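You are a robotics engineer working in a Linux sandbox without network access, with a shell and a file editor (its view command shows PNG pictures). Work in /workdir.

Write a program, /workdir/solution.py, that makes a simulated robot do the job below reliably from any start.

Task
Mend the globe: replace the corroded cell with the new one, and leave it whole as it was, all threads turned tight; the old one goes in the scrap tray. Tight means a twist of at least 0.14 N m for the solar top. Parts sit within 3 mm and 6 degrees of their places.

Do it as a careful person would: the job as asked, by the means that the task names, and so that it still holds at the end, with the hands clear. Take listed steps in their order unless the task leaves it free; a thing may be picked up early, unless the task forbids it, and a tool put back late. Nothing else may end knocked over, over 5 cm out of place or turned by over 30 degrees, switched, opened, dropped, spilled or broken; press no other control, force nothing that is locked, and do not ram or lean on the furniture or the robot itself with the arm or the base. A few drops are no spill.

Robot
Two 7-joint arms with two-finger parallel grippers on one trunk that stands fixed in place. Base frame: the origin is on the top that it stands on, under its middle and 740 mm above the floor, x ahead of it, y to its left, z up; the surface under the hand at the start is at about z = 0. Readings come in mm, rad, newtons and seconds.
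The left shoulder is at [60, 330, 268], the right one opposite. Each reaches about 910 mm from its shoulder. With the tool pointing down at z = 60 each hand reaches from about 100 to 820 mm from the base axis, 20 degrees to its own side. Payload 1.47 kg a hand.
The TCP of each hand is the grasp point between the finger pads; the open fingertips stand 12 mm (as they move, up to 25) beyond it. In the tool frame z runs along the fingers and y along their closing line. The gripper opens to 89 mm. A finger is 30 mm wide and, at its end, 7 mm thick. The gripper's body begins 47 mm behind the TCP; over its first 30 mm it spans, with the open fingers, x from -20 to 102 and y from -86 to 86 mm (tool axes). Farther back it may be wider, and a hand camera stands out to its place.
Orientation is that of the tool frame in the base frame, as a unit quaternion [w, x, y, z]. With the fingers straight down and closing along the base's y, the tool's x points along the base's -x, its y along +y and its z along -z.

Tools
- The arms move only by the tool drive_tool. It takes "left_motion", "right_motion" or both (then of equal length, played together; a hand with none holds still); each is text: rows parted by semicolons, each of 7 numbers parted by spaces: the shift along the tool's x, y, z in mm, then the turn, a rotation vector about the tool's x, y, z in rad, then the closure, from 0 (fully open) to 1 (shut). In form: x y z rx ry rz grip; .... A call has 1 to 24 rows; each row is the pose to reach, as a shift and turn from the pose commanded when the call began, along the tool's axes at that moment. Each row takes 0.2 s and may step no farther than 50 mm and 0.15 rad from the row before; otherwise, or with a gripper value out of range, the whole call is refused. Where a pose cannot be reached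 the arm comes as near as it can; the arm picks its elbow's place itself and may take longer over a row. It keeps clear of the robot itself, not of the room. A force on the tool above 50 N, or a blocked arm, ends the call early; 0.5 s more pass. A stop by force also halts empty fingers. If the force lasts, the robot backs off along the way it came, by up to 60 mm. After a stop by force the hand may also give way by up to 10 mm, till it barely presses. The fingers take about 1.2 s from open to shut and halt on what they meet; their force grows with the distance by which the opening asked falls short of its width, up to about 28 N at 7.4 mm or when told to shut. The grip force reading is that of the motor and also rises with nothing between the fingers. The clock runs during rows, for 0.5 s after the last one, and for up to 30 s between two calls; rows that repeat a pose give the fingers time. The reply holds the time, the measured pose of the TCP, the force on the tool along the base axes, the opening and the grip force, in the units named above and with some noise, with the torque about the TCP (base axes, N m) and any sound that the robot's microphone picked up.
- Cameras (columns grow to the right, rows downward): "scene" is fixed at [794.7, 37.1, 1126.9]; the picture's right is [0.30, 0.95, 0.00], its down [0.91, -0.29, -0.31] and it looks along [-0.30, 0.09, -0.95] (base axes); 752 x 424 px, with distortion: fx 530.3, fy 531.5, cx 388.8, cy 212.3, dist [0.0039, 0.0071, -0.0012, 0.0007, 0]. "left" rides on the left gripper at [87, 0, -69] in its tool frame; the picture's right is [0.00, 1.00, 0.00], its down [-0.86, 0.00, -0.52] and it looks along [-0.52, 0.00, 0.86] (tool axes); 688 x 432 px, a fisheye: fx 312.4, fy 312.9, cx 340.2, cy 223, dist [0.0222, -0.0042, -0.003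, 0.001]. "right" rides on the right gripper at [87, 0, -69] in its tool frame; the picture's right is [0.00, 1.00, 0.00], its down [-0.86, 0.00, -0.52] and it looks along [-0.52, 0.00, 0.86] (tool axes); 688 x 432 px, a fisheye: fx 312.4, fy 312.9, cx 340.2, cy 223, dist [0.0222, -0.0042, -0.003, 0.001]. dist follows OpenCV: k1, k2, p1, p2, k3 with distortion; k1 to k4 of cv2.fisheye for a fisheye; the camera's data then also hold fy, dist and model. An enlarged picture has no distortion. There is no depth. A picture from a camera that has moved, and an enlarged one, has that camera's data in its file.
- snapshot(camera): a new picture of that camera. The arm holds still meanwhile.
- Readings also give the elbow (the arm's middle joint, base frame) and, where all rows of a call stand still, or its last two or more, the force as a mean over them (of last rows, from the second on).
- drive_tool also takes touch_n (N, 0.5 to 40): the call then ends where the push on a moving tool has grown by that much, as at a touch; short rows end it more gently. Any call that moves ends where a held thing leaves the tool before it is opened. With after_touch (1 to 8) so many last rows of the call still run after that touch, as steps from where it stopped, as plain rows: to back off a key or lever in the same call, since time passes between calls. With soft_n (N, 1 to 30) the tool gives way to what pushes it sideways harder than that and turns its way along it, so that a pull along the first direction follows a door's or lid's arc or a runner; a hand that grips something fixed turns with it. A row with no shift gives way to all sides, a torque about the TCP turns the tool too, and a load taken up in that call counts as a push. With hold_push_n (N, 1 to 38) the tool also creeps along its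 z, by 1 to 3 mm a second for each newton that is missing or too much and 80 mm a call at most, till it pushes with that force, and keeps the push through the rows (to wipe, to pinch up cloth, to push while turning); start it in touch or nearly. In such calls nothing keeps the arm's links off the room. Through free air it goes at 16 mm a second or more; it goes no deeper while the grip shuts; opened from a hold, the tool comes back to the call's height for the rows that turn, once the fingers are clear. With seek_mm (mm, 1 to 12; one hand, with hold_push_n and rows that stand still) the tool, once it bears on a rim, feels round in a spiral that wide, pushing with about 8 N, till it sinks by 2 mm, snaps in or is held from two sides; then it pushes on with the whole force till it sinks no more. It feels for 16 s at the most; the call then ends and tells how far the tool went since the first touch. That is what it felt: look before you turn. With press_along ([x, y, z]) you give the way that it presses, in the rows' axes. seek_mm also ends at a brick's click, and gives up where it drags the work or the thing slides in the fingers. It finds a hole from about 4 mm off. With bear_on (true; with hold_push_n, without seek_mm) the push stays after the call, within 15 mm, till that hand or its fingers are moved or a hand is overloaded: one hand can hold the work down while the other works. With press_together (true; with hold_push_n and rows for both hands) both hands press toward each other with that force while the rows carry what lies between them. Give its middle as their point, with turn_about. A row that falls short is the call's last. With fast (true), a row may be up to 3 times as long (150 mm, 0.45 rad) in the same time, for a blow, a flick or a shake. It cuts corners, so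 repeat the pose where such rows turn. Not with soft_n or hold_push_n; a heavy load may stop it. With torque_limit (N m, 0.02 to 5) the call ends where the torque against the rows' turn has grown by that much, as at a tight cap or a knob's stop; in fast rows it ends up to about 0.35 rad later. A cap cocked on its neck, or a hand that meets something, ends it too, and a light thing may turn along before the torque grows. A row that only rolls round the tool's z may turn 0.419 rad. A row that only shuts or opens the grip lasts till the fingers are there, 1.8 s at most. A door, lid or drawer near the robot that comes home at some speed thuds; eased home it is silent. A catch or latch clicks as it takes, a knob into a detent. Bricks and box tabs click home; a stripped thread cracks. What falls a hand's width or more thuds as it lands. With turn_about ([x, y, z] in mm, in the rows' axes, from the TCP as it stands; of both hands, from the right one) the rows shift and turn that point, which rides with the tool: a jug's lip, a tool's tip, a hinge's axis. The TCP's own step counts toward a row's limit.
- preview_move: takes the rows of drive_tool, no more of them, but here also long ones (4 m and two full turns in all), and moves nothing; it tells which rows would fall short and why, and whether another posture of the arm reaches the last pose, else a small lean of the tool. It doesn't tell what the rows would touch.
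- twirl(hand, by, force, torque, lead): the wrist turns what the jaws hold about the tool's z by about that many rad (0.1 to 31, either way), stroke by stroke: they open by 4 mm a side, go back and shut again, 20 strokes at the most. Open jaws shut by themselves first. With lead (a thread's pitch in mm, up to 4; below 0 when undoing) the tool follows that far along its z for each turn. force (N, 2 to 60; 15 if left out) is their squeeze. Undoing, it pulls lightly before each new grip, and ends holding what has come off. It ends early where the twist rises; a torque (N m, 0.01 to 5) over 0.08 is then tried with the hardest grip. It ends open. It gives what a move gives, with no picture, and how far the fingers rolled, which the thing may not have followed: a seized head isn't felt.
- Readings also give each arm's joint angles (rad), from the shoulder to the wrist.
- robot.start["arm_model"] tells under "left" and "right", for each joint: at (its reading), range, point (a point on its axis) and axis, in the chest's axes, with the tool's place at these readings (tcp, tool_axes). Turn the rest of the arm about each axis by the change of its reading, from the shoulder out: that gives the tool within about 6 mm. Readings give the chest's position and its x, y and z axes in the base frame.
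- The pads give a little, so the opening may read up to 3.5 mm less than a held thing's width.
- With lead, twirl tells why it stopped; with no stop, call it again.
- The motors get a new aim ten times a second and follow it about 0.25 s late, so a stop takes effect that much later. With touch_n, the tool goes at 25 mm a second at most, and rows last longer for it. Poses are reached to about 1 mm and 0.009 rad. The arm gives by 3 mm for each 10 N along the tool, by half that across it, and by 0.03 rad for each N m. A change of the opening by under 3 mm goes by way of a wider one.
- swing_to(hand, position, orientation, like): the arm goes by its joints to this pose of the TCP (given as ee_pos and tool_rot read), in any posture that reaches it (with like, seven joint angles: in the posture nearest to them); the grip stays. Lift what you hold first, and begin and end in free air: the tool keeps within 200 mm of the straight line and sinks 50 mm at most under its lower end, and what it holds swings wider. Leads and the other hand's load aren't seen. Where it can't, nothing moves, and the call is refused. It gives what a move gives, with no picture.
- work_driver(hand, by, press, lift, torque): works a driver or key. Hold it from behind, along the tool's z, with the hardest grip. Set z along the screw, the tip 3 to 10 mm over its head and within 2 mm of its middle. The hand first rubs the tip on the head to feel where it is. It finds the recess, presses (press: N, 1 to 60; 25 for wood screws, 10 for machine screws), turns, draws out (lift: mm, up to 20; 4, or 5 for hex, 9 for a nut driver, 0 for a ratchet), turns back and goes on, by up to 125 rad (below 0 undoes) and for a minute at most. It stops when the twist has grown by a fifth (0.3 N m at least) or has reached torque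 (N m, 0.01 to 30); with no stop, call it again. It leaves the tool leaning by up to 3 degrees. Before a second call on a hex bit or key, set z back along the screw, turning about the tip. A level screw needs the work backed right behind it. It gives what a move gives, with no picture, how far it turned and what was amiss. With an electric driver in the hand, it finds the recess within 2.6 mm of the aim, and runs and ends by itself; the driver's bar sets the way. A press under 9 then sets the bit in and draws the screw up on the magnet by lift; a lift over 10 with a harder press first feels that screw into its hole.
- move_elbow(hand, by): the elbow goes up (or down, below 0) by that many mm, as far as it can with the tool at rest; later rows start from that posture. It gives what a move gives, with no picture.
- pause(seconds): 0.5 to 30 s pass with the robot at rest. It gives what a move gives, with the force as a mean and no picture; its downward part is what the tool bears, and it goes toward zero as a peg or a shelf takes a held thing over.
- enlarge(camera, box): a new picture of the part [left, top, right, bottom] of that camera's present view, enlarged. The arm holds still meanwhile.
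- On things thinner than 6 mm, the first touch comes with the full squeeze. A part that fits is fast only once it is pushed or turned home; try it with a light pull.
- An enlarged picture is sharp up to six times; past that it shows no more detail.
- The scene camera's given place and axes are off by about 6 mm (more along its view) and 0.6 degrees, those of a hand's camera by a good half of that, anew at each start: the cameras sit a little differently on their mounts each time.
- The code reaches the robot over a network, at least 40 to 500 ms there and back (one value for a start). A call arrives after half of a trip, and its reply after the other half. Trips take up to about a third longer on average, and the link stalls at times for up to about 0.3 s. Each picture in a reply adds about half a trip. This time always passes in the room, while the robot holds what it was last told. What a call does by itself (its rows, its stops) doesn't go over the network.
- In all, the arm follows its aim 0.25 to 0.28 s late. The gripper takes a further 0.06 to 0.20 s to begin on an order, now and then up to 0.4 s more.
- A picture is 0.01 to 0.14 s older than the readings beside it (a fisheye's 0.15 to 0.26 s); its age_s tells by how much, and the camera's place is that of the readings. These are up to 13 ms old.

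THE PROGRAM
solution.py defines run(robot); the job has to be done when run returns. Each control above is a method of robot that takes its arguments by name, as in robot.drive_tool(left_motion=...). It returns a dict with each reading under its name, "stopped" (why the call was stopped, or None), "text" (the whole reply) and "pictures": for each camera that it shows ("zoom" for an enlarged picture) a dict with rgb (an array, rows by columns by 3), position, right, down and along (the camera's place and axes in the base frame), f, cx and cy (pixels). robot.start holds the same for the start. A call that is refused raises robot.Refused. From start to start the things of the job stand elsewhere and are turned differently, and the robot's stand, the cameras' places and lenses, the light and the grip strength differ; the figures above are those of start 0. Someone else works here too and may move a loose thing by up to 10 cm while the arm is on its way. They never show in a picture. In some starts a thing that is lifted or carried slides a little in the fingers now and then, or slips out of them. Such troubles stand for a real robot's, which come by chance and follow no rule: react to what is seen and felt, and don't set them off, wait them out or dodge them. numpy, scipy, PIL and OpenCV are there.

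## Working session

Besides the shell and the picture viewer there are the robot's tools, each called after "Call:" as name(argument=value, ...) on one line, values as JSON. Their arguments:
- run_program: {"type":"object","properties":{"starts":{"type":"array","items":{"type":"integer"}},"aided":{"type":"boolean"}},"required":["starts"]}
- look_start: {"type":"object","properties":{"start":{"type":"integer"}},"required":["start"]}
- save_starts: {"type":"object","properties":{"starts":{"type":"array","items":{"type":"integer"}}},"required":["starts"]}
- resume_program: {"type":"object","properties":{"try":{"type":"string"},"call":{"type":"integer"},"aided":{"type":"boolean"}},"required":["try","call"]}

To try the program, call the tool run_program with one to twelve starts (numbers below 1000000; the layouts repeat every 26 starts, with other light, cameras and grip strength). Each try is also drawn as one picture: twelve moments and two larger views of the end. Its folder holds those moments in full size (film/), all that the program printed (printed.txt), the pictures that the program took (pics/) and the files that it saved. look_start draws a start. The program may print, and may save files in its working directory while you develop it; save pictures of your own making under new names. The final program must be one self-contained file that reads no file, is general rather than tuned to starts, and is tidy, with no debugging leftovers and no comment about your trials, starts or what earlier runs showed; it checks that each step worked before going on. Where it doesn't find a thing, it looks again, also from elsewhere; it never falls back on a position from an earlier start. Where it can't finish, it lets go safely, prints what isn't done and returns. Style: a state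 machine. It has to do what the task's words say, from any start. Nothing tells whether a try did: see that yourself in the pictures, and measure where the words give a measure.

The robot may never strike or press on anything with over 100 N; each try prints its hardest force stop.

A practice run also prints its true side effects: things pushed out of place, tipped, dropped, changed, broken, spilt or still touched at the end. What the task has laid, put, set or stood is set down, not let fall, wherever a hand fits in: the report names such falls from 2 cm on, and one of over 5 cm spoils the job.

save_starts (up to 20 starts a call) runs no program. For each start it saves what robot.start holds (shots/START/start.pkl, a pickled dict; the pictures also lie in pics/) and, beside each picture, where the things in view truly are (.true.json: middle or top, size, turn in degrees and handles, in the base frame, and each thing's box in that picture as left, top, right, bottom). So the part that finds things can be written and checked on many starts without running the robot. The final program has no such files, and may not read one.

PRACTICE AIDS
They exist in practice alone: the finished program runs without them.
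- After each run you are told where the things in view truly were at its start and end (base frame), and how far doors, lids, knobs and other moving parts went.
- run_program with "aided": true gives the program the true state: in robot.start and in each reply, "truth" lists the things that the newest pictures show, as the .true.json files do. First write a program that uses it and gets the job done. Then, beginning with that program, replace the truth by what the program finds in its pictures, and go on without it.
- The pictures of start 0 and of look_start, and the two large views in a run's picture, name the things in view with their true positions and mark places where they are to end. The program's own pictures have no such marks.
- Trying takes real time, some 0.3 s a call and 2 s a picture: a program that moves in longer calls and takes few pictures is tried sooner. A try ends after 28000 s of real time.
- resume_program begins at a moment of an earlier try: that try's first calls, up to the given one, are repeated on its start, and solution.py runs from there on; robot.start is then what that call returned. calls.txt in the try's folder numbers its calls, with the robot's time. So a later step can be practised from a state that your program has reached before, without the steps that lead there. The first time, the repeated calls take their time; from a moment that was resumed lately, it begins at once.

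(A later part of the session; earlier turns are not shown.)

```bash
cd /workdir && cat src/a_vision.py
```

```text
"""Mend the solar globe: take out the corroded cell, put in the new one and close it tight again.

Lengths are in mm and angles in rad; places are in the robot's base frame.
"""
import math
from collections import Counter, namedtuple
from functools import cached_property
from itertools import product

import cv2
import numpy as np
from scipy.optimize import least_squares
from scipy.spatial.transform import Rotation

UP = np.array([0.0, 0.0, 1.0])

# A round part of the globe. seat: the height of its lower end when it is in place;
# hold: how far above that end the hand takes it; closure: the grip that passes over it.
Part = namedtuple("Part", "name colour radius length seat hold closure")
TOP = Part("solar top", "blue", 29.0, 44.0, 134.0, 28.0, 0.0)
CAP = Part("contact cap", "red", 17.0, 26.0, 144.0, 27.0, 0.3)
OLD_CELL = Part("corroded cell", "brown", 9.0, 50.0, 114.0, 57.0, 0.5)
NEW_CELL = Part("new cell", "green", 9.0, 50.0, 114.0, 57.0, 0.5)

# An oblong thing that lies on the table.
Box = namedtuple("Box", "name colour length width height floor")
TRAY = Box("scrap tray", "yellow", 140.0, 110.0, 28.0, 4.0)
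BOARD = Box("cell board", "wood", 100.0, 100.0, 8.0, 8.0)

PANEL_SIDE = 36.0
GLOBE_RADIUS = 71.6
GLOBE_MIDDLE = 72.0
NECK_HEIGHT = 144.0

# The leaflet is a tent. Its front face leans back from its foot to its ridge and shows round
# pictures, each given as (across, up the face, radius, brightness).
LEAFLET_HALF_WIDTH = 210.0
LEAFLET_DEPTH = 192.0
LEAFLET_RIDGE = np.array([134.0, 265.0])
LEAFLET_PICTURES = ((-130, 200, 38, 0.2), (0, 195, 33, 0.55), (135, 214, 15, 0.2), (135, 160, 28, 0.5),
                    (-135, 53, 28, 0.55), (-2, 72, 42, 0.2), (133, 73, 50, 0.2))

# Hue from and to in degrees, and least saturation, once the table is made a neutral grey.
COLOURS = {"red": (-14, 11, 0.38), "brown": (12, 27, 0.5), "wood": (25, 37, 0.33), "yellow": (36, 55, 0.62),
           "green": (90, 170, 0.3), "blue": (213, 248, 0.26), "floor": (-10, 38, 0.3)}


class Trouble(Exception):
    """A step did not come out as it should."""


# ---------------------------------------------------------------------------- geometry

def norm(vectors):
    return np.linalg.norm(vectors, axis=-1)


def wrap(angle):
    return (angle + math.pi) % (2 * math.pi) - math.pi


def level(angle):
    """The level unit vector with this bearing."""
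    return np.stack([np.cos(angle), np.sin(angle), np.zeros_like(angle)], axis=-1)


def bearing(vector):
    return math.atan2(vector[1], vector[0])


def at_height(point, height):
    return np.array([point[0], point[1], height], float)


def turned(vector):
    return Rotation.from_rotvec(vector).as_matrix()


def in_frame(points, pose):
    """The points' coordinates along and across a thing whose pose is (x, y, yaw)."""
    offset = points - at_height(pose, 0)
    return offset @ level(pose[2]), offset @ level(pose[2] + math.pi / 2)


COMPASS = level(np.linspace(0, 2 * math.pi, 72, endpoint=False))


def rings(foot, axis, profile):
    """Points of circles round an axis, one circle for each (radius, distance from the foot)."""
    across = np.cross(axis, UP if abs(axis[2]) < 0.7 else [1.0, 0.0, 0.0])
    across /= norm(across)
    circle = COMPASS[:, :2] @ np.array([across, np.cross(axis, across)])
    return np.concatenate([foot + radius * circle + distance * axis for radius, distance in profile])


def oblong(middle, yaw, length, width):
    """Points round a level rectangle."""
    steps = np.array([(a, b) for a, b in product((-0.5, 0, 0.5), repeat=2) if a or b])
    return middle + (steps * [length, width]) @ level(np.array([yaw, yaw + math.pi / 2]))


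def body(part, foot, axis, hidden=0.0):
    """Points that span a part, but for a hidden length at its foot."""
    chamfer = 2.0 if part is CAP else 0.5
    return rings(foot, axis, [(part.radius, hidden), (part.radius, part.length - chamfer),
                              (part.radius - chamfer, part.length)])


def globe_rim(view, axis, swell=1.0):
    """Points of the circle that bounds the globe's ball in a view."""
    middle = at_height(axis, GLOBE_MIDDLE)
    sight = view.origin - middle
    back = GLOBE_RADIUS ** 2 / max(norm(sight), 1.1 * GLOBE_RADIUS)
    return rings(middle, sight / norm(sight), [(swell * math.sqrt(GLOBE_RADIUS ** 2 - back ** 2), back)])


# ---------------------------------------------------------------------------- pictures

class View:
    """A picture with its camera's geometry. The mount is the camera's error in place and aim."""

    def __init__(self, picture, mount=np.zeros(6)):
        self.picture = picture
        self.focal = np.array([picture["f"], picture.get("fy", picture["f"])])
        self.middle = np.array([picture["cx"], picture["cy"]])
        self.fisheye = picture.get("model") == "fisheye"
        self.distortion = np.r_[picture.get("dist", []), np.zeros(5)]
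        self.remount(mount)

    def remount(self, mount):
        axes = np.array([self.picture[axis] for axis in ("right", "down", "along")], float)
        self.origin = self.picture["position"] + mount[:3] @ axes
        self.axes = turned(mount[3:]) @ axes

    def distort(self, flat):
        k = self.distortion
        square = (flat ** 2).sum(axis=-1, keepdims=True)
        if self.fisheye:
            return flat * (1 + square * (k[0] + square * (k[1] + square * (k[2] + square * k[3]))))
        skew = np.array([k[3], k[2]])
        radial = 1 + square * (k[0] + square * (k[1] + square * k[4]))
        return flat * (radial + 2 * (flat @ skew)[..., None]) + square * skew

    def project(self, points):
        local = (points - self.origin) @ self.axes.T
        aside, depth = norm(local[..., :2]) + 1e-9, local[..., 2]
        scale = np.arctan2(aside, depth) / aside if self.fisheye else 1 / np.maximum(depth, 1.0)
        return self.distort(local[..., :2] * scale[..., None]) * self.focal + self.middle

    def rays(self, pixels):
        seen = (np.asarray(pixels, float) - self.middle) / self.focal
        flat = seen.copy()
        for _ in range(8):
            flat += seen - self.distort(flat)
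        aside = norm(flat)[..., None] + 1e-9
        angle = aside if self.fisheye else np.arctan(aside)
        return np.concatenate([flat / aside * np.sin(angle), np.cos(angle)], axis=-1) @ self.axes

    def on_plane(self, pixels, height):
        rays = self.rays(pixels)
        return self.origin + rays * (height - self.origin[2]) / np.minimum(rays[..., 2:], -1e-3)

    def scale(self, point):
        """Pixels to the mm at a point."""
        depth = norm(point - self.origin) if self.fisheye else (point - self.origin) @ self.axes[2]
        return self.focal[0] / max(depth, 1.0)

    @cached_property
    def image(self):
        """The picture, balanced so that the table's grey is (1, 1, 1)."""
        image = cv2.GaussianBlur(self.picture["rgb"].astype(np.float32), (0, 0), 0.7)
        pixels = image[::4, ::4].reshape(-1, 3)
        greys = pixels[(pixels.min(axis=1) > 0.62 * pixels.max(axis=1)) & (pixels.max(axis=1) > 45)]
        return image / (np.median(greys, axis=0) if len(greys) else np.float32(120))

    @cached_property
    def hsv(self):
        return cv2.split(cv2.cvtColor(self.image, cv2.COLOR_RGB2HSV))

    @cached_property
    def paleness(self):
        """About 1 on the table and on white paper, and low on anything dark or strongly coloured."""
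        return self.image.min(axis=2)

    @cached_property
    def lit(self):
        """Where the lens shows anything."""
        rows, columns = np.indices(self.picture["rgb"].shape[:2])
        aside = np.hypot(columns - self.middle[0], rows - self.middle[1])
        return aside < (1.06 * self.focal[0] if self.fisheye else np.inf)

    def mask(self, colour):
        hue, saturation, value = self.hsv
        if colour == "black":
            return (value < 0.36) & self.lit
        first, last, least = COLOURS[colour]
        return ((hue - first) % 360 <= last - first) & (saturation > least) & (saturation * value > 0.07)

    def sample(self, layer, points):
        """A layer's values where these points show, and NaN for points outside the picture."""
        pixels = np.rint(np.clip(self.project(points), -1, layer.shape[::-1])).astype(int) + 1
        padded = np.pad(np.where(self.lit, layer, np.nan), 1, constant_values=np.nan)
        return padded[pixels[..., 1], pixels[..., 0]]

    def patches(self, colour):
        """The convex outlines of the patches of a colour that stand out from their surroundings."""
        mask, square = self.mask(colour).astype(np.uint8), np.ones((5, 5), np.uint8)
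        hue, saturation, value = self.hsv
        if colour == "black":
            mask = cv2.morphologyEx(mask, cv2.MORPH_OPEN, square)
            strength = mask.astype(np.float32)
        else:
            strength = saturation * value * np.cos(np.radians(hue - sum(COLOURS[colour][:2]) / 2))
            mask = cv2.morphologyEx(mask, cv2.MORPH_CLOSE, square)
        strong = strength > 0.5 * cv2.dilate(strength * mask, square)
        backdrop = self.mask("floor") if colour in ("red", "brown", "wood") else mask
        _, labels, stats, _ = cv2.connectedComponentsWithStats(mask)
        outlines = []
        for label in np.flatnonzero(stats[1:, cv2.CC_STAT_AREA] >= 15) + 1:
            left, top, width, height, _ = stats[label]
            corner = np.maximum([left - 6, top - 6], 0)
            window = np.s_[corner[1]:top + height + 6, corner[0]:left + width + 6]
            patch = (labels[window] == label).astype(np.uint8)
            halo = cv2.dilate(patch, square, iterations=3) > cv2.dilate(patch, square)
            core = strong[window] & (strength[window] > 0.28 * np.median(strength[window][patch > 0]))
            core = cv2.dilate(patch, square[:3, :3]) & core
            if core.sum() > 8 and halo.any() and backdrop[window][halo].mean() < 0.62:
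                outlines.append(cv2.convexHull(cv2.findNonZero(core))[:, 0] + corner * 1.0)
        return outlines


# ---------------------------------------------------------------------------- fitting shapes

# An outline is kept as its extents: how far it reaches in the picture in each of these directions.
SPOKES = COMPASS[:, :2]


def extents(pixels):
    return (pixels @ SPOKES.T).max(axis=0)


def centre_of(outline):
    return (outline.min(axis=0) + outline.max(axis=0)) / 2


def outline_yaw(view, outline, height):
    """The bearing of the long side of an outline, taken as lying at this height."""
    _, sides, angle = cv2.minAreaRect(view.on_plane(outline, height)[:, :2].astype(np.float32))
    return math.radians(angle if sides[0] > sides[1] else angle + 90)


def trace(view, points, reach):
    """The extents of a dark shape, from edges within reach pixels of these points' outline.

    They are NaN where no such edge shows.
    """
    pixels = view.project(points)
    tips = pixels[np.argmax(pixels @ SPOKES.T, axis=0)]
    steps = np.arange(-reach - 3, reach + 3.1, 0.5)
    lines = (tips[:, None] + steps[:, None] * SPOKES[:, None]).astype(np.float32)
    shades = cv2.remap(view.paleness, lines[..., 0], lines[..., 1], cv2.INTER_LINEAR)
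    seen = np.full(len(SPOKES), np.nan)
    for spoke, shade in enumerate(shades):
        inside, outside = shade[:-12], shade[12:]
        at = np.argmax(np.minimum(outside, 0.8) - 2 * inside + shade[8:-4] - shade[4:-8])
        if outside[at] > 0.35 and inside[at] < 0.62 * outside[at]:
            rising = np.maximum.accumulate(shade[at:at + 13])
            seen[spoke] = np.interp((inside[at] + outside[at]) / 2, rising, steps[at:at + 13])
    return seen + extents(pixels)


def outline_gaps(sightings, shape, parameters):
    """By how many pixels a shape reaches beyond the extents seen, in each (view, extents) pair."""
    gaps = np.concatenate([extents(view.project(shape(view, parameters))) - seen for view, seen in sightings])
    return gaps[np.isfinite(gaps)]


def fit_outline(sightings, shape, guess, slack, noise=1.0):
    """Fit a convex shape to sightings; return its parameters and the median misfit in pixels.

    shape(view, parameters) gives points that span it; slack is how far each parameter may stray.
    """
    guess = np.array(guess, float)

    def residuals(parameters):
        gaps = outline_gaps(sightings, shape, parameters) / noise
        return np.r_[0.4 * np.arcsinh(gaps), (parameters - guess) / slack]

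    best = least_squares(residuals, guess, x_scale=slack, max_nfev=40, ftol=1e-4).x
    return best, np.median(np.abs(outline_gaps(sightings, shape, best)))


def fit_dark(views, shape, guess, slack, reaches=(24, 10, 4)):
    """Fit a dark shape to the edges near it; return its parameters, the misfit and the sightings."""
    best = np.array(guess, float)
    for reach in reaches:
        sightings = [(view, trace(view, shape(view, best), reach)) for view in views]
        if min(np.isfinite(seen).sum() for _, seen in sightings) < 15:
            return best, np.inf, sightings
        best, misfit = fit_outline(sightings, shape, best, slack, reach / 4)
    return best, misfit, sightings


def fit_globe(view, axis, doubt):
    """The globe's axis, the misfit and the sighting in a view from near by.

    The doubt is by how many mm the camera may be nearer or farther than it is said to be.
    """
    def shape(_, p):
        return globe_rim(view, p, 1 + p[2] / 250)

    best, misfit, (sighting,) = fit_dark([view], shape, [*axis[:2], 0], [40, 40, doubt], (40, 20, 9, 4))
    return at_height(best, 0), misfit, sighting


def fit_mount(sightings, axis):
    """The error of a hand camera's mount that makes all its sightings of the globe agree."""
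    def shape(view, parameters):
        view.remount(parameters[2:])
        return globe_rim(view, parameters)

    slack = [20, 20, 3, 3, 6, 0.008, 0.008, 0.008]
    return fit_outline(sightings, shape, np.r_[axis[:2], np.zeros(6)], slack, 0.5)[0][2:]


def leaflet_match(views, poses, across, up):
    """How well each leaflet pose (x, y of the middle of its foot, yaw) explains the views."""
    across, up = (grid.ravel() for grid in np.meshgrid(across, up))
    pattern = np.ones(len(up))
    for x, y, radius, brightness in LEAFLET_PICTURES:
        pattern[np.hypot(across - x, up - y) < radius] = brightness
    pattern = (pattern - pattern.mean()) / pattern.std()
    back, rise = np.outer(LEAFLET_RIDGE / norm(LEAFLET_RIDGE), up)[..., None]
    foot, along, behind = poses * [1, 1, 0], level(poses[:, 2]), level(poses[:, 2] + math.pi / 2)
    points = foot[:, None] + across[:, None] * along[:, None] + back * behind[:, None] + rise * UP
    facing = LEAFLET_RIDGE[0] * UP - LEAFLET_RIDGE[1] * behind
    match = np.zeros(len(poses))
    for view in views:
        front = ((view.origin - foot) * facing).sum(axis=1) > 0.15 * norm(view.origin - foot) * norm(facing)
        front &= np.isfinite(view.sample(view.paleness, points[:, len(up) // 2]))
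        shade = np.nan_to_num(np.minimum(view.sample(view.paleness, points[front]), 1.0), nan=0.8)
        match[front] += np.maximum((shade @ pattern) / len(up) / (shade.std(axis=1) + 0.05), 0) ** 3
    return match


def find_leaflet(views):
    """The leaflet's pose, or None if it isn't seen."""
    places = list(product(range(-200, 1100, 28), range(-800, 800, 28)))
    coarse = np.arange(-200, 201, 33.3), (70, 200)
    fine = np.arange(-190, 191, 20), np.arange(20, 260, 25)
    leads = []
    for yaw in np.arange(0, 2 * math.pi, 0.2):
        poses = np.c_[places, np.full(len(places), yaw)]
        leads += list(poses[np.argsort(leaflet_match(views, poses, *coarse))[-4:]])
    poses, steps = np.array(leads), np.array(list(product((-1, 0, 1), repeat=3))) * [14, 14, 0.1]
    for keep, size in ((24, 1), (6, 1), (3, 0.5), (2, 0.3), (1, 0.2)):
        poses = poses[np.argsort(leaflet_match(views, poses, *fine))[-keep:]]
        poses = (poses[:, None] + size * steps).reshape(-1, 3)
    match = leaflet_match(views, poses, *fine)
    return poses[np.argmax(match)] if match.max() > 0.12 else None
```

```bash
cd /workdir && cat src/b_motion.py
```

```text
# ---------------------------------------------------------------------------- the hands

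# Where a hand is, seen from its shoulder. twist: the bearing of its camera side against the
# arm's own; pitch: how far its fingers are tipped from straight down towards the camera side.
Posture = namedtuple("Posture", "radius azimuth height twist pitch")

SHOULDER_HEIGHT = 268.0
UPPER_ARM, FOREARM = 298.0, 351.0
WRIST_BACK, WRIST_ASIDE = 247.0, 76.0
STRETCH = 625.0
TWIST_LIMIT = 2.2
GIVE = np.array([0.15, 0.15, 0.3])


def tool_axes(heading, pitch):
    forward = level(heading)
    return np.column_stack([forward, np.cross(forward, UP), -UP]) @ turned([0, pitch, 0])


def wrist_offset(posture):
    """How far the wrist lies nearer the shoulder than the TCP, and how far above it."""
    return (WRIST_ASIDE + WRIST_BACK * math.sin(posture.pitch) * math.cos(posture.twist),
            WRIST_BACK * math.cos(posture.pitch))


def reach(posture):
    """The largest radius that the arm reaches at this posture's height."""
    nearer, above = wrist_offset(posture)
    return nearer + math.sqrt(max(STRETCH ** 2 - (posture.height + above - SHOULDER_HEIGHT) ** 2, 0))


def ceiling(posture):
    """The largest height that the arm reaches at this posture's radius."""
    nearer, above = wrist_offset(posture)
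    return SHOULDER_HEIGHT - above + math.sqrt(max(STRETCH ** 2 - (posture.radius - nearer) ** 2, 0))


def between(start, end):
    """Postures from start to end, both included, a row of motion apart."""
    change = Posture(*np.subtract(end, start))
    shift = math.hypot(change.radius, max(start.radius, end.radius) * change.azimuth, change.height)
    turn = math.hypot(change.azimuth + change.twist, change.pitch)
    return [Posture(*step) for step in np.linspace(start, end, 2 + int(max(shift / 40, turn / 0.13)))]


class Link:
    """The robot with its latest readings."""

    def __init__(self, robot):
        self.robot = robot
        self.readings = dict(robot.start)

    def call(self, tool, **arguments):
        try:
            reply = getattr(self.robot, tool)(**arguments)
        except self.robot.Refused as refusal:
            raise Trouble(f"{tool} was refused: {refusal}") from refusal
        self.readings.update(reply)
        return reply

    def look(self, camera, mount=np.zeros(6)):
        return View(self.call("snapshot", camera=camera)["pictures"][camera], mount)


class Hand:
    """One arm with its gripper and camera."""

    def __init__(self, link, name):
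        self.link, self.name = link, name
        self.side = 1 if name == "right" else -1
        self.base = at_height(link.readings["arm_model"][name]["point"][0], 0)
        self.rest = Posture(280, -0.35 * self.side, 380, self.side, 0)
        self.closure = 0.0
        self.mount = np.zeros(6)
        self.calibrated = False
        self.load = None

    def reading(self, name):
        return np.array(self.link.readings[f"{self.name}_{name}"], float)

    @property
    def position(self):
        return self.reading("ee_pos")

    @property
    def axes(self):
        return Rotation.from_quat(np.roll(self.reading("tool_rot"), -1)).as_matrix()

    @property
    def posture(self):
        axes = self.axes
        heading = bearing(axes[:, 1]) + math.pi / 2
        roll = -self.side * self.reading("joint angles")[6]
        twist = roll + wrap(heading - bearing(self.position - self.base) - roll)
        return self.posture_at(self.position, twist, math.atan2(axes[:, 2] @ level(heading), -axes[2, 2]))

    def posture_at(self, point, twist, pitch=0.0):
        offset = point - self.base
        return Posture(norm(offset[:2]), bearing(offset), point[2], twist, pitch)

    def pose_of(self, posture):
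        return (self.base + posture.radius * level(posture.azimuth) + posture.height * UP,
                tool_axes(posture.azimuth + posture.twist, posture.pitch))

    def holds(self, part):
        return -5 < self.reading("grip_width") - 2 * part.radius < 3

    def look(self):
        return self.link.look(self.name, self.mount)

    def drive(self, rows, **options):
        """Play rows of shift and turn with the present closure."""
        motion = ";".join(" ".join(f"{value:.4f}" for value in (*row, self.closure)) for row in rows)
        reply = self.link.call("drive_tool", **{f"{self.name}_motion": motion}, **options)
        if self.load and not self.holds(self.load):
            part, self.load = self.load, None
            raise Trouble(f"the {part.name} slipped out of the hand")
        return reply

    def follow(self, postures):
        """Move through free air by way of these postures."""
        poses = [self.pose_of(posture) for posture in postures]
        while poses:
            position, axes = self.position, self.axes
            rows = []
            for point, aim in poses[:24]:
                row = np.r_[(point - position) @ axes, Rotation.from_matrix(axes.T @ aim).as_rotvec()]
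                if rows and (norm(row[3:]) > 2.9 or norm(row[3:] - rows[-1][3:]) > 0.148):
                    break
                rows.append(row)
            if self.drive(rows)["stopped"] or norm(self.position - poses[len(rows) - 1][0]) > 8:
                raise Trouble(f"the {self.name} arm did not get where it was sent")
            poses = poses[len(rows) - 1:] if len(rows) < len(poses) else []

    def move(self, posture):
        self.follow(between(self.posture, posture)[1:] + [posture])

    def settle(self, point, twist=None, pitch=0.0):
        """Bring the TCP exactly to a point near by."""
        posture = self.posture_at(point, self.posture.twist if twist is None else twist, pitch)
        for _ in range(4):
            self.move(posture)
            if norm(self.position - point) < 0.5:
                break

    def shift(self, by, step=20.0, **options):
        """Move in a straight line; return the reply to the last call."""
        count = max(1, math.ceil(norm(by) / step))
        stride = np.r_[by @ self.axes / count, np.zeros(3)]
        for done in range(0, count, 24):
            reply = self.drive([stride * (row + 1) for row in range(min(24, count - done))], **options)
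            if reply["stopped"]:
                break
        return reply

    def lower(self, depth, force, step=3.0):
        """Go down by at most this depth; tell whether something was met."""
        return bool(self.shift(-depth * UP, step, touch_n=force)["stopped"])

    def roll(self, angle, step, **options):
        """Turn about the tool's axis, clockwise from above for a positive angle; tell if it was stopped."""
        count = math.ceil(abs(angle) / step)
        rows = [[0, 0, 0, 0, 0, angle * (row + 1) / count] for row in range(count)]
        return bool(self.drive(rows, **options)["stopped"])

    def grip(self, closure):
        self.closure = closure
        self.drive([np.zeros(6)])

    def release(self, closure):
        self.load = None
        self.grip(closure)

    def force(self):
        """The mean force on the resting tool."""
        self.drive([np.zeros(6)] * 3)
        return self.reading("force")

    def torque(self):
        """The mean torque about the vertical with which a thread resists being tightened."""
        samples = [self.reading("torque")[2]]
        for _ in range(3):
            self.link.call("pause", seconds=0.5)
            samples.append(self.reading("torque")[2])
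        return np.mean(samples)

    def ease(self):
        """Give way to whatever presses on the tool."""
        self.shift(self.force() * GIVE)

    def raise_elbow(self):
        aside = (self.reading("elbow") - self.base) @ level(self.posture.azimuth + math.pi / 2)
        if abs(aside) > 130:
            self.link.call("move_elbow", hand=self.name, by=150)

    def outline(self, posture, opening):
        """Points round the gripper, its camera and the forearm."""
        half = opening / 2 + 8
        wide = max(half + 34, 65)
        points = [*product((-15, 15), (-half, half), (24, 0)),
                  *product((-18, 18), (-half - 15, half + 15), (-22,)),
                  *product((-20, 20), (-wide, -30, 0, 30, wide), (-47, -77)),
                  *product((60, 102), (-22, 22), (-47, -100))]
        points += [(48 * x, 52 * y, z) for (x, y, _), z in product(COMPASS[::6], (-110, -170, -230, -290))]
        position, axes = self.pose_of(posture)
        shoulder = self.base + SHOULDER_HEIGHT * UP
        wrist = position - WRIST_BACK * axes[:, 2] - WRIST_ASIDE * level(posture.azimuth)
        span = norm(wrist - shoulder)
        bend = math.acos(np.clip((UPPER_ARM ** 2 + span ** 2 - FOREARM ** 2) / (2 * UPPER_ARM * span), -1, 1))
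        slope = math.asin((wrist - shoulder)[2] / span) + bend
        elbow = shoulder + UPPER_ARM * (math.cos(slope) * level(posture.azimuth) + math.sin(slope) * UP)
        aside = 50 * level(posture.azimuth + math.pi / 2)
        forearm = np.linspace(wrist, elbow, 7)[:5, None] + [aside, -aside, -60 * UP]
        return np.concatenate([position + np.array(points) @ axes.T, forearm.reshape(-1, 3)])


# ---------------------------------------------------------------------------- the bench

# How a loose part lies: its middle, and the direction in which its upper end points.
Lie = namedtuple("Lie", "middle axis")


def column_gap(points, foot, radius, height):
    return np.maximum(norm(points[..., :2] - foot[:2]) - radius, points[..., 2] - height)


class Bench:
    """What is known of the things on the table, and how to keep clear of them."""

    def __init__(self, hands):
        self.hands = hands
        self.globe = None
        self.leaflet = None
        self.boxes = {}
        self.parts = {}
        self.views = []

    def leaflet_gap(self, points):
        if self.leaflet is None:
            return np.full(points.shape[:-1], np.inf)
        across, back = in_frame(points, self.leaflet)
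        run, rise = LEAFLET_RIDGE
        front = (points[..., 2] * run - back * rise) / math.hypot(run, rise)
        rear = (points[..., 2] * (LEAFLET_DEPTH - run) + (back - LEAFLET_DEPTH) * rise) / rise
        return np.max([np.abs(across) - LEAFLET_HALF_WIDTH, front, rear, points[..., 2] - rise], axis=0)

    def globe_gap(self, points):
        if self.globe is None:
            return np.full(points.shape[:-1], np.inf)
        return np.min([norm(points - at_height(self.globe, GLOBE_MIDDLE)) - GLOBE_RADIUS,
                       column_gap(points, self.globe, 55, 20),
                       column_gap(points, self.globe, TOP.radius, TOP.seat + TOP.length)], axis=0)

    def robot_gap(self, points):
        """The distance from the mast, its foot and the arms' bases."""
        return np.min([column_gap(points, np.zeros(2), 52, 110), column_gap(points, np.array([-25, 0]), 30, np.inf),
                       *(column_gap(points, hand.base, 65, 330) for hand in self.hands)], axis=0)

    def gap(self, points, ignore=None):
        """Each point's distance from the nearest thing but the one to ignore."""
        gaps = [self.leaflet_gap(points) - 10, self.robot_gap(points)]
        if ignore != "globe":
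            gaps.append(self.globe_gap(points))
        for box, pose in self.boxes.items():
            along, across = np.abs(in_frame(points, pose))
            gaps.append(np.max([along - box.length / 2, across - box.width / 2, points[..., 2] - box.height], axis=0))
            if box is BOARD:
                gaps.append(column_gap(points, pose, 18, 24))
        for part, lie in self.parts.items():
            if part is not ignore:
                wide, high = (part.radius, part.length / 2) if lie.axis[2] else (part.radius + 15, part.radius)
                gaps.append(column_gap(points, lie.middle, wide, lie.middle[2] + high))
        return np.min(gaps, axis=0)

    def room(self, hand, postures, opening, ignore=None):
        """The least distance between the arm, in any of these postures, and the things."""
        return self.gap(np.array([hand.outline(posture, opening) for posture in postures]), ignore).min()

    def hidden(self, view, point):
        """Whether the leaflet or the globe stands between the camera and a point on the table."""
        sight = np.linspace(view.origin, point, 80)
        sight = sight[sight[:, 2] > 45]
        return (self.leaflet_gap(sight) < 4).any() or (self.globe_gap(sight) < 2).any()

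    def strain(self, hand, point):
        """By how many mm a point lies outside the space in which a hand works well."""
        posture = hand.posture_at(point, 0)
        other, = (other for other in self.hands if other is not hand)
        behind = max(0, hand.side * posture.azimuth - 1.35) * (posture.radius > 250)
        return (max(0, posture.radius - reach(posture)) + max(0, 185 - posture.radius) + 400 * behind
                + max(0, 310 - norm((point - other.base)[:2])) + 400 * max(0, abs(posture.azimuth) - 2.6))

    def best_twist(self, hand, point, opening, ignore=None, pitch=0.0):
        """The twist that leaves the hand most room on its way down to a point, and that room."""
        present = hand.posture.twist
        options = []
        for twist in np.linspace(-TWIST_LIMIT, TWIST_LIMIT, 37):
            way = [hand.posture_at(point + rise * UP, twist, pitch) for rise in (0, 25, 50, 80)]
            each = self.gap(np.array([hand.outline(posture, opening) for posture in way]), ignore).min(axis=0)
            comfort = min(each.min(), 40) + 0.2 * min(np.sort(each)[:12].mean(), 60)
            options.append((comfort - abs(twist - present) - abs(twist), twist, each.min()))
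        return max(options)[1:]

    def route(self, hand, goal):
        """Postures that take a hand up, across and down to a goal, well clear of the things."""
        start, opening = hand.posture, float(hand.reading("grip_width"))
        hang = (hand.load.hold + 20) * UP if hand.load else 24 * UP
        options = []
        for height, radius in product((130, 190, 250, 300, 350, 410), (None, 235, 420)):
            height = max(height, start.height, goal.height)
            corners = [start._replace(height=height), goal._replace(height=height)]
            if radius:
                corners[1:1] = [corner._replace(radius=radius) for corner in corners]
            across = [step for leg in zip(corners, corners[1:]) for step in between(*leg)]
            across = [step._replace(height=min(height, max(ceiling(step), min(start.height, goal.height))))
                      for step in across]
            lowest = np.array([hand.pose_of(step)[0] - hang for step in across])
            room = min(self.room(hand, across, opening), self.gap(lowest).min() - 20, lowest[:, 2].min() - 40)
            way = [start, *across, goal]
            way = [step for leg in zip(way, way[1:]) for step in between(*leg)[1:]]
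            options.append((min(room, 45) - 0.5 * len(way), way))
        return max(options)[1]

    def free_spot(self, hands):
        """A bare place on the table that these hands reach, away from everything else."""
        xs, ys = np.arange(-100, 900, 10.0), np.arange(-700, 700, 10.0)
        places = np.stack([*np.meshgrid(xs, ys), np.zeros((len(ys), len(xs)))], axis=-1)
        grey = np.any([view.sample((view.paleness > 0.5) & (view.hsv[1] < 0.25), places) > 0
                       for view in self.views], axis=0)
        floor = np.any([view.sample(view.mask("floor"), places) > 0 for view in self.views], axis=0)
        spoilt = cv2.morphologyEx((floor | ~grey).astype(np.uint8), cv2.MORPH_OPEN, np.ones((3, 3), np.uint8))
        bare = 10 * cv2.distanceTransform(1 - spoilt, cv2.DIST_L2, 5)
        score = np.minimum(np.minimum(bare + 20, self.gap(places + 15 * UP)), 130)
        score += 0.5 * np.minimum(self.globe_gap(places + 70 * UP), 130) - 0.1 * norm(places - self.globe)
        for hand in hands:
            other, = (other for other in self.hands if other is not hand)
            radius = norm(places - hand.base)
            score -= np.maximum(radius - 560, 0) + np.maximum(290 - radius, 0) + np.maximum(170 - places[..., 0], 0)
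            score -= np.maximum(400 - norm(places - other.base), 0)
        return places.reshape(-1, 3)[np.argmax(score)]
```

```bash
cd /workdir && sed -n 1,330p src/c_job.py
```

```text
# ---------------------------------------------------------------------------- finding things

def find_globe(bench, views):
    """Roughly where the globe stands: a dim, warm-coloured ball on the pale table. None if it isn't seen."""
    places = np.array(list(product(range(-100, 900, 8), range(-700, 700, 8), [0])), float)
    ball = rings(GLOBE_MIDDLE * UP, UP, [(48, 48), (60, 25)])[::6]
    score = np.zeros(len(places))
    for view in views:
        hue, saturation, value = cv2.split(cv2.cvtColor(cv2.blur(view.image, (5, 5)), cv2.COLOR_RGB2HSV))
        warm = (hue > 15) & (hue < 70) & (saturation > 0.25) & (value < 0.85)
        sight = view.origin - places - GLOBE_MIDDLE * UP
        sight /= norm(sight)[:, None]
        across = np.cross(sight, [1.0, 0.0, 0.0])
        across /= norm(across)[:, None]
        halo = GLOBE_MIDDLE * UP + 88 * SPOKES[::6] @ np.stack([across, np.cross(sight, across)], axis=1)
        inside = (view.sample(warm, places[:, None] + ball) > 0).mean(axis=1)
        outside = (view.sample(view.paleness, places[:, None] + halo) > 0.5).mean(axis=1)
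        score += (inside * outside) ** 2
    score *= bench.leaflet_gap(places + GLOBE_MIDDLE * UP) > 50
    near = norm(places - places[np.argmax(score)]) < 30
    return np.average(places[near], axis=0, weights=score[near] ** 4) if score.max() > 0.4 else None


def find_box(bench, box, views):
    """The pose (x, y, yaw) of the tray or the board, or None."""
    def shape(_, pose):
        return np.concatenate([oblong(at_height(pose, height), pose[2], box.length - inset, box.width - inset)
                               for height, inset in ((0, 6), (box.height, 2))])

    options = []
    for view in views:
        pieces = []
        for outline in view.patches(box.colour):
            place = view.on_plane(centre_of(outline), box.height / 2)
            area = cv2.contourArea(outline.astype(np.float32)) / view.scale(place) ** 2
            if 0.06 < area / (box.length * box.width) < 1.8 and norm(place) < 1100 and not bench.hidden(view, place):
                pieces.append((place, outline))
        for place, _ in pieces:
            outline = np.concatenate([piece for near, piece in pieces if norm(near - place) < 0.8 * box.width])
            guess = [*place[:2], outline_yaw(view, outline, box.height)]
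            pose, misfit = fit_outline([(view, extents(outline))], shape, guess, [50, 50, 1], 3)
            options.append(((misfit + 1) / view.scale(place), *pose))
    return np.array(min(options)[1:]) if options and min(options)[0] < 12 else None


def spot_part(bench, part, view):
    """Patches that could be a part lying loose on the table, each with its place."""
    found = []
    kinds = [(part.colour, 2 * part.radius, min(part.length / 2, 20))]
    if part is TOP:
        kinds = [(TOP.colour, PANEL_SIDE, TOP.length), ("black", TOP.length, TOP.length / 2)]
    for colour, width, height in kinds:
        for outline in view.patches(colour):
            place = view.on_plane(centre_of(outline), height)
            narrow, long = sorted(np.add(cv2.minAreaRect(outline.astype(np.float32))[1], 1) / view.scale(place))
            if (0.45 * width < narrow < 1.7 * width and 0.75 * width < long < 1.45 * math.hypot(width, part.length)
                    and norm(place[:2]) < 1100 and bench.robot_gap(place) > 10 and not bench.hidden(view, place)):
                found.append((place, outline))
    return found


def fit_lie(part, outlines, place):
    """How a loose part lies, from its outlines in two views; None if they don't agree."""
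    views = [view for view, _ in outlines]
    options = []
    for yaw in (None, 0.0, 0.8, 1.6, 2.4):
        def axis(p):
            return UP if yaw is None else level(p[3])

        def shape(_, p):
            return body(part, p[:3] - part.length / 2 * axis(p), axis(p))

        rest = part.length / 2 if yaw is None else part.radius
        guess, slack = [*place[:2], rest + 1, yaw or 0], [20, 20, 4, 1]
        if part is TOP:
            pose, misfit, _ = fit_dark(views, shape, guess, slack)
        else:
            pose, misfit = fit_outline([(view, extents(outline)) for view, outline in outlines], shape, guess, slack)
        if misfit < 1.6 and -5 < pose[2] - rest < 12:
            options.append((misfit, Lie(pose[:3], axis(pose))))
            if yaw is None and misfit < 1:
                break
    return min(options, key=lambda option: option[0])[1] if options else None


def patch_at(view, colour, expected, within):
    """The largest patch of a colour that has about the place and size of these points, or None."""
    pixels = view.project(expected)
    near = [outline for outline in view.patches(colour)
            if norm(centre_of(outline) - centre_of(pixels)) < within * view.scale(expected.mean(axis=0))
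            and np.ptp(outline, axis=0).max() > 0.5 * np.ptp(pixels, axis=0).min()]
    return max(near, key=lambda outline: np.ptp(outline, axis=0).prod(), default=None)


def shows_panel(view, middle, normal):
    """Whether the solar panel shows at this place, in its own blue or mirroring the light."""
    hue, saturation, value = view.hsv
    panel = ((hue > 180) & (hue < 260) & (saturation > 0.15)) | (value > 0.9)
    return (view.sample(panel, rings(middle, normal, [(8, 0), (14, 0)])) > 0).mean() > 0.5


def fit_crown(view, axis):
    """The topmost part on the globe's neck and the place of its foot; None twice if the neck is empty."""
    for part in (CAP, NEW_CELL, OLD_CELL):
        def shape(_, foot):
            return body(part, foot, UP, np.clip(NECK_HEIGHT - 3 - foot[2], 0, 40))

        seat = at_height(axis, part.seat)
        outline = patch_at(view, part.colour, shape(view, seat), 18)
        if outline is not None:
            return part, fit_outline([(view, extents(outline))], shape, seat, [0.6, 0.6, 2])[0]
    seat = at_height(axis, TOP.seat)
    return (TOP, seat) if shows_panel(view, seat + TOP.length * UP, UP) else (None, None)


def fit_held(hand, part, view):
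    """Where the foot of the part in a hand is, from the TCP; as gripped, if the view doesn't tell."""
    position, axes = hand.position, hand.axes

    def shape(_, p):
        foot = position + axes @ [p[0], 0, p[1]]
        return oblong(foot + TOP.length * UP, p[2], PANEL_SIDE, PANEL_SIDE) if part is TOP else body(part, foot, UP)

    pose = [0, part.hold, 0]
    outline = patch_at(view, part.colour, shape(view, pose), 22)
    if outline is not None:
        yaw = outline_yaw(view, outline, position[2] + part.length - part.hold)
        fitted, misfit = fit_outline([(view, extents(outline))], shape, [0, part.hold, yaw], [0.5, 4, 1], 2)
        if misfit < 2 and abs(fitted[0]) < 10 and -8 < fitted[1] - part.hold < 25:
            pose = fitted
    return axes @ [pose[0], 0, pose[1]]


# ---------------------------------------------------------------------------- the job

VIEWING_HEIGHT = 250.0
TIGHT = 0.22
TRIES = 6


class Job:
    """The state machine. Each state does one step and names the next; inspect looks at the
    globe after every step, whether it worked or not, and decides how to go on."""

    def __init__(self, robot):
        self.link = Link(robot)
        self.hands = [Hand(self.link, name) for name in ("left", "right")]
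        self.bench = Bench(self.hands)
        self.hand = None
        self.crown = None
        self.crown_foot = None
        self.scrapped = self.clicked = self.tight = False

    def run(self):
        state, visits = "survey", Counter()
        while state != "done":
            visits[state] += 1
            if visits[state] > (5 * TRIES if state == "inspect" else TRIES):
                self.give_up()
                return
            try:
                state = getattr(self, state)()
            except Trouble as trouble:
                print(f"{state}: {trouble}")
                self.recover()
                state = "survey" if state == "survey" else "inspect"
        print("The globe is mended: new cell in, cap clicked home, top tight, old cell in the tray.")

    # ------------------------------------------------------------------------ states

    def survey(self):
        bench = self.bench
        bench.views = [View(picture) for picture in self.link.robot.start["pictures"].values()]
        for hand in self.hands:
            self.park(hand)
        bench.views += [self.link.look("scene")] + [hand.look() for hand in self.hands]
        bench.leaflet = find_leaflet(bench.views)
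        for view in self.further_views():
            bench.views += view
            bench.globe = None
            bench.globe = find_globe(bench, bench.views)
            poses = {box: find_box(bench, box, bench.views) for box in (TRAY, BOARD)}
            bench.boxes = {box: pose for box, pose in poses.items() if pose is not None}
            if bench.globe is not None and TRAY in bench.boxes:
                self.note_part(NEW_CELL, bench.views)
                return "inspect"
        raise Trouble("the globe or the scrap tray is nowhere to be seen")

    def inspect(self):
        self.take_hand(self.at_neck(), None if self.hand else at_height(self.bench.boxes[TRAY], 100))
        view = self.view_globe()
        self.crown, self.crown_foot = fit_crown(view, self.bench.globe)
        seated = self.crown is not None and abs(self.crown_foot[2] - self.crown.seat) < 4
        if self.crown is TOP:
            if not self.clicked:
                return "take_off_top"
            return "finish" if self.tight and seated else "tighten_top"
        if self.crown is CAP:
            return "put_on_top" if self.clicked and seated else "pull_off_cap"
        self.clicked = False
        if self.crown is OLD_CELL or not self.scrapped:
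            return "scrap_old_cell"
        return "press_on_cap" if self.crown is NEW_CELL and seated else "put_in_new_cell"

    def take_off_top(self):
        hand = self.hand
        low, high = self.twist_range()
        self.take_from_globe(TOP, low)
        for stroke in range(8):
            hand.roll(-0.4, 0.05, hold_push_n=5)
            while hand.posture.twist < high - 0.1:
                hand.roll(max(hand.posture.twist - high, -2.8), 0.3, hold_push_n=4)
            if (stroke + 1) * (high - low) > 11 and self.comes_free(TOP):
                self.set_aside()
                return "inspect"
            self.regrip_top(low)
        raise Trouble("the solar top does not come off")

    def pull_off_cap(self):
        self.clicked = False
        self.take_from_globe(CAP)
        self.hand.shift(10 * UP, 1)
        if self.hand.force()[2] < -4:
            self.hand.shift(-10 * UP, 1)
            raise Trouble("the contact cap does not come off")
        self.lift(CAP)
        self.set_aside()
        return "inspect"

    def scrap_old_cell(self):
        bench = self.bench
        tray = at_height(bench.boxes[TRAY], TRAY.floor)
        if self.crown is OLD_CELL:
            self.take_hand(self.at_neck(), tray + 100 * UP)
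            self.view_globe()
            self.take_from_globe(OLD_CELL)
            self.lift(OLD_CELL)
        else:
            self.fetch(OLD_CELL, tray + 100 * UP)
        self.pass_on_unless_reaching(tray + 100 * UP)
        for _ in range(3):
            self.travel(self.vantage(tray + 170 * UP, bench.best_twist(self.hand, tray + 60 * UP, 45)[0]))
            pose = find_box(bench, TRAY, [self.hand.look()])
            if pose is None:
                raise Trouble("the scrap tray is not where it was")
            moved = norm(pose[:2] - tray[:2])
            bench.boxes[TRAY], tray = pose, at_height(pose, TRAY.floor)
            if moved < 20:
                break
        self.set_down(tray)
        self.scrapped = self.in_tray(self.note_part(OLD_CELL, [self.hand.look()]))
        return "inspect"

    def put_in_new_cell(self):
        if self.crown is NEW_CELL:
            self.take_from_globe(NEW_CELL)
            self.lift(NEW_CELL)
        else:
            self.fetch(NEW_CELL, self.at_neck())
        self.insert(self.bench.globe, NEW_CELL.seat)
        self.let_go(NEW_CELL)
        return "inspect"

    def press_on_cap(self):
        aim = self.crown_foot - self.bench.globe
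        self.fetch(CAP, self.at_neck())
        self.insert(aim, CAP.seat + 1)
        for force in (18, 26):
            reply = self.hand.shift(-14 * UP, 1, touch_n=force)
            self.clicked = "snap" in reply["text"]
            if self.clicked:
                break
        self.let_go(CAP)
        return "inspect"

    def put_on_top(self):
        self.fetch(TOP, self.at_neck())
        self.insert(self.bench.globe, TOP.seat + 4.5, self.twist_range()[1])
        self.screw_down(free_turn=7.0)
        return "inspect"

    def tighten_top(self):
        self.take_from_globe(TOP, self.twist_range()[1])
        self.screw_down(free_turn=0.0)
        return "inspect"

    def finish(self):
        self.park(self.hand)
        return "done"

    # ------------------------------------------------------------------------ when things go wrong

    def recover(self):
        """Leave each hand empty and clear of the things, setting down what it carries."""
        hand = self.hand
        if hand is None:
            return
        try:
            hand.ease()
            if hand.load:
                hand.shift(45 * UP, 8)
                self.set_aside()
        except Trouble as trouble:
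            print(f"while setting a part down: {trouble}")
        try:
            if not hand.load:
                hand.release(min(hand.closure, max(0.0, 0.7 - hand.reading("grip_width") / 89)))
                hand.shift(np.clip(ceiling(hand.posture) - hand.position[2], 0, 60) * UP)
        except Trouble as trouble:
            print(f"while drawing back: {trouble}")

    def give_up(self):
        self.recover()
        steps = {"the corroded cell is not in the scrap tray": self.scrapped,
                 "the new cell is not in place under its cap": self.clicked,
                 "the solar top is not screwed tight": self.tight}
        print("Not finished: " + "; ".join([step for step, done in steps.items() if not done]
                                           or ["the solar top is not seen to sit right"]))

    # ------------------------------------------------------------------------ getting about

    def at_neck(self):
        return at_height(self.bench.globe, VIEWING_HEIGHT)

    def travel(self, goal, hand=None):
        hand = hand or self.hand
        hand.follow(self.bench.route(hand, goal) + [goal])
        hand.raise_elbow()
```

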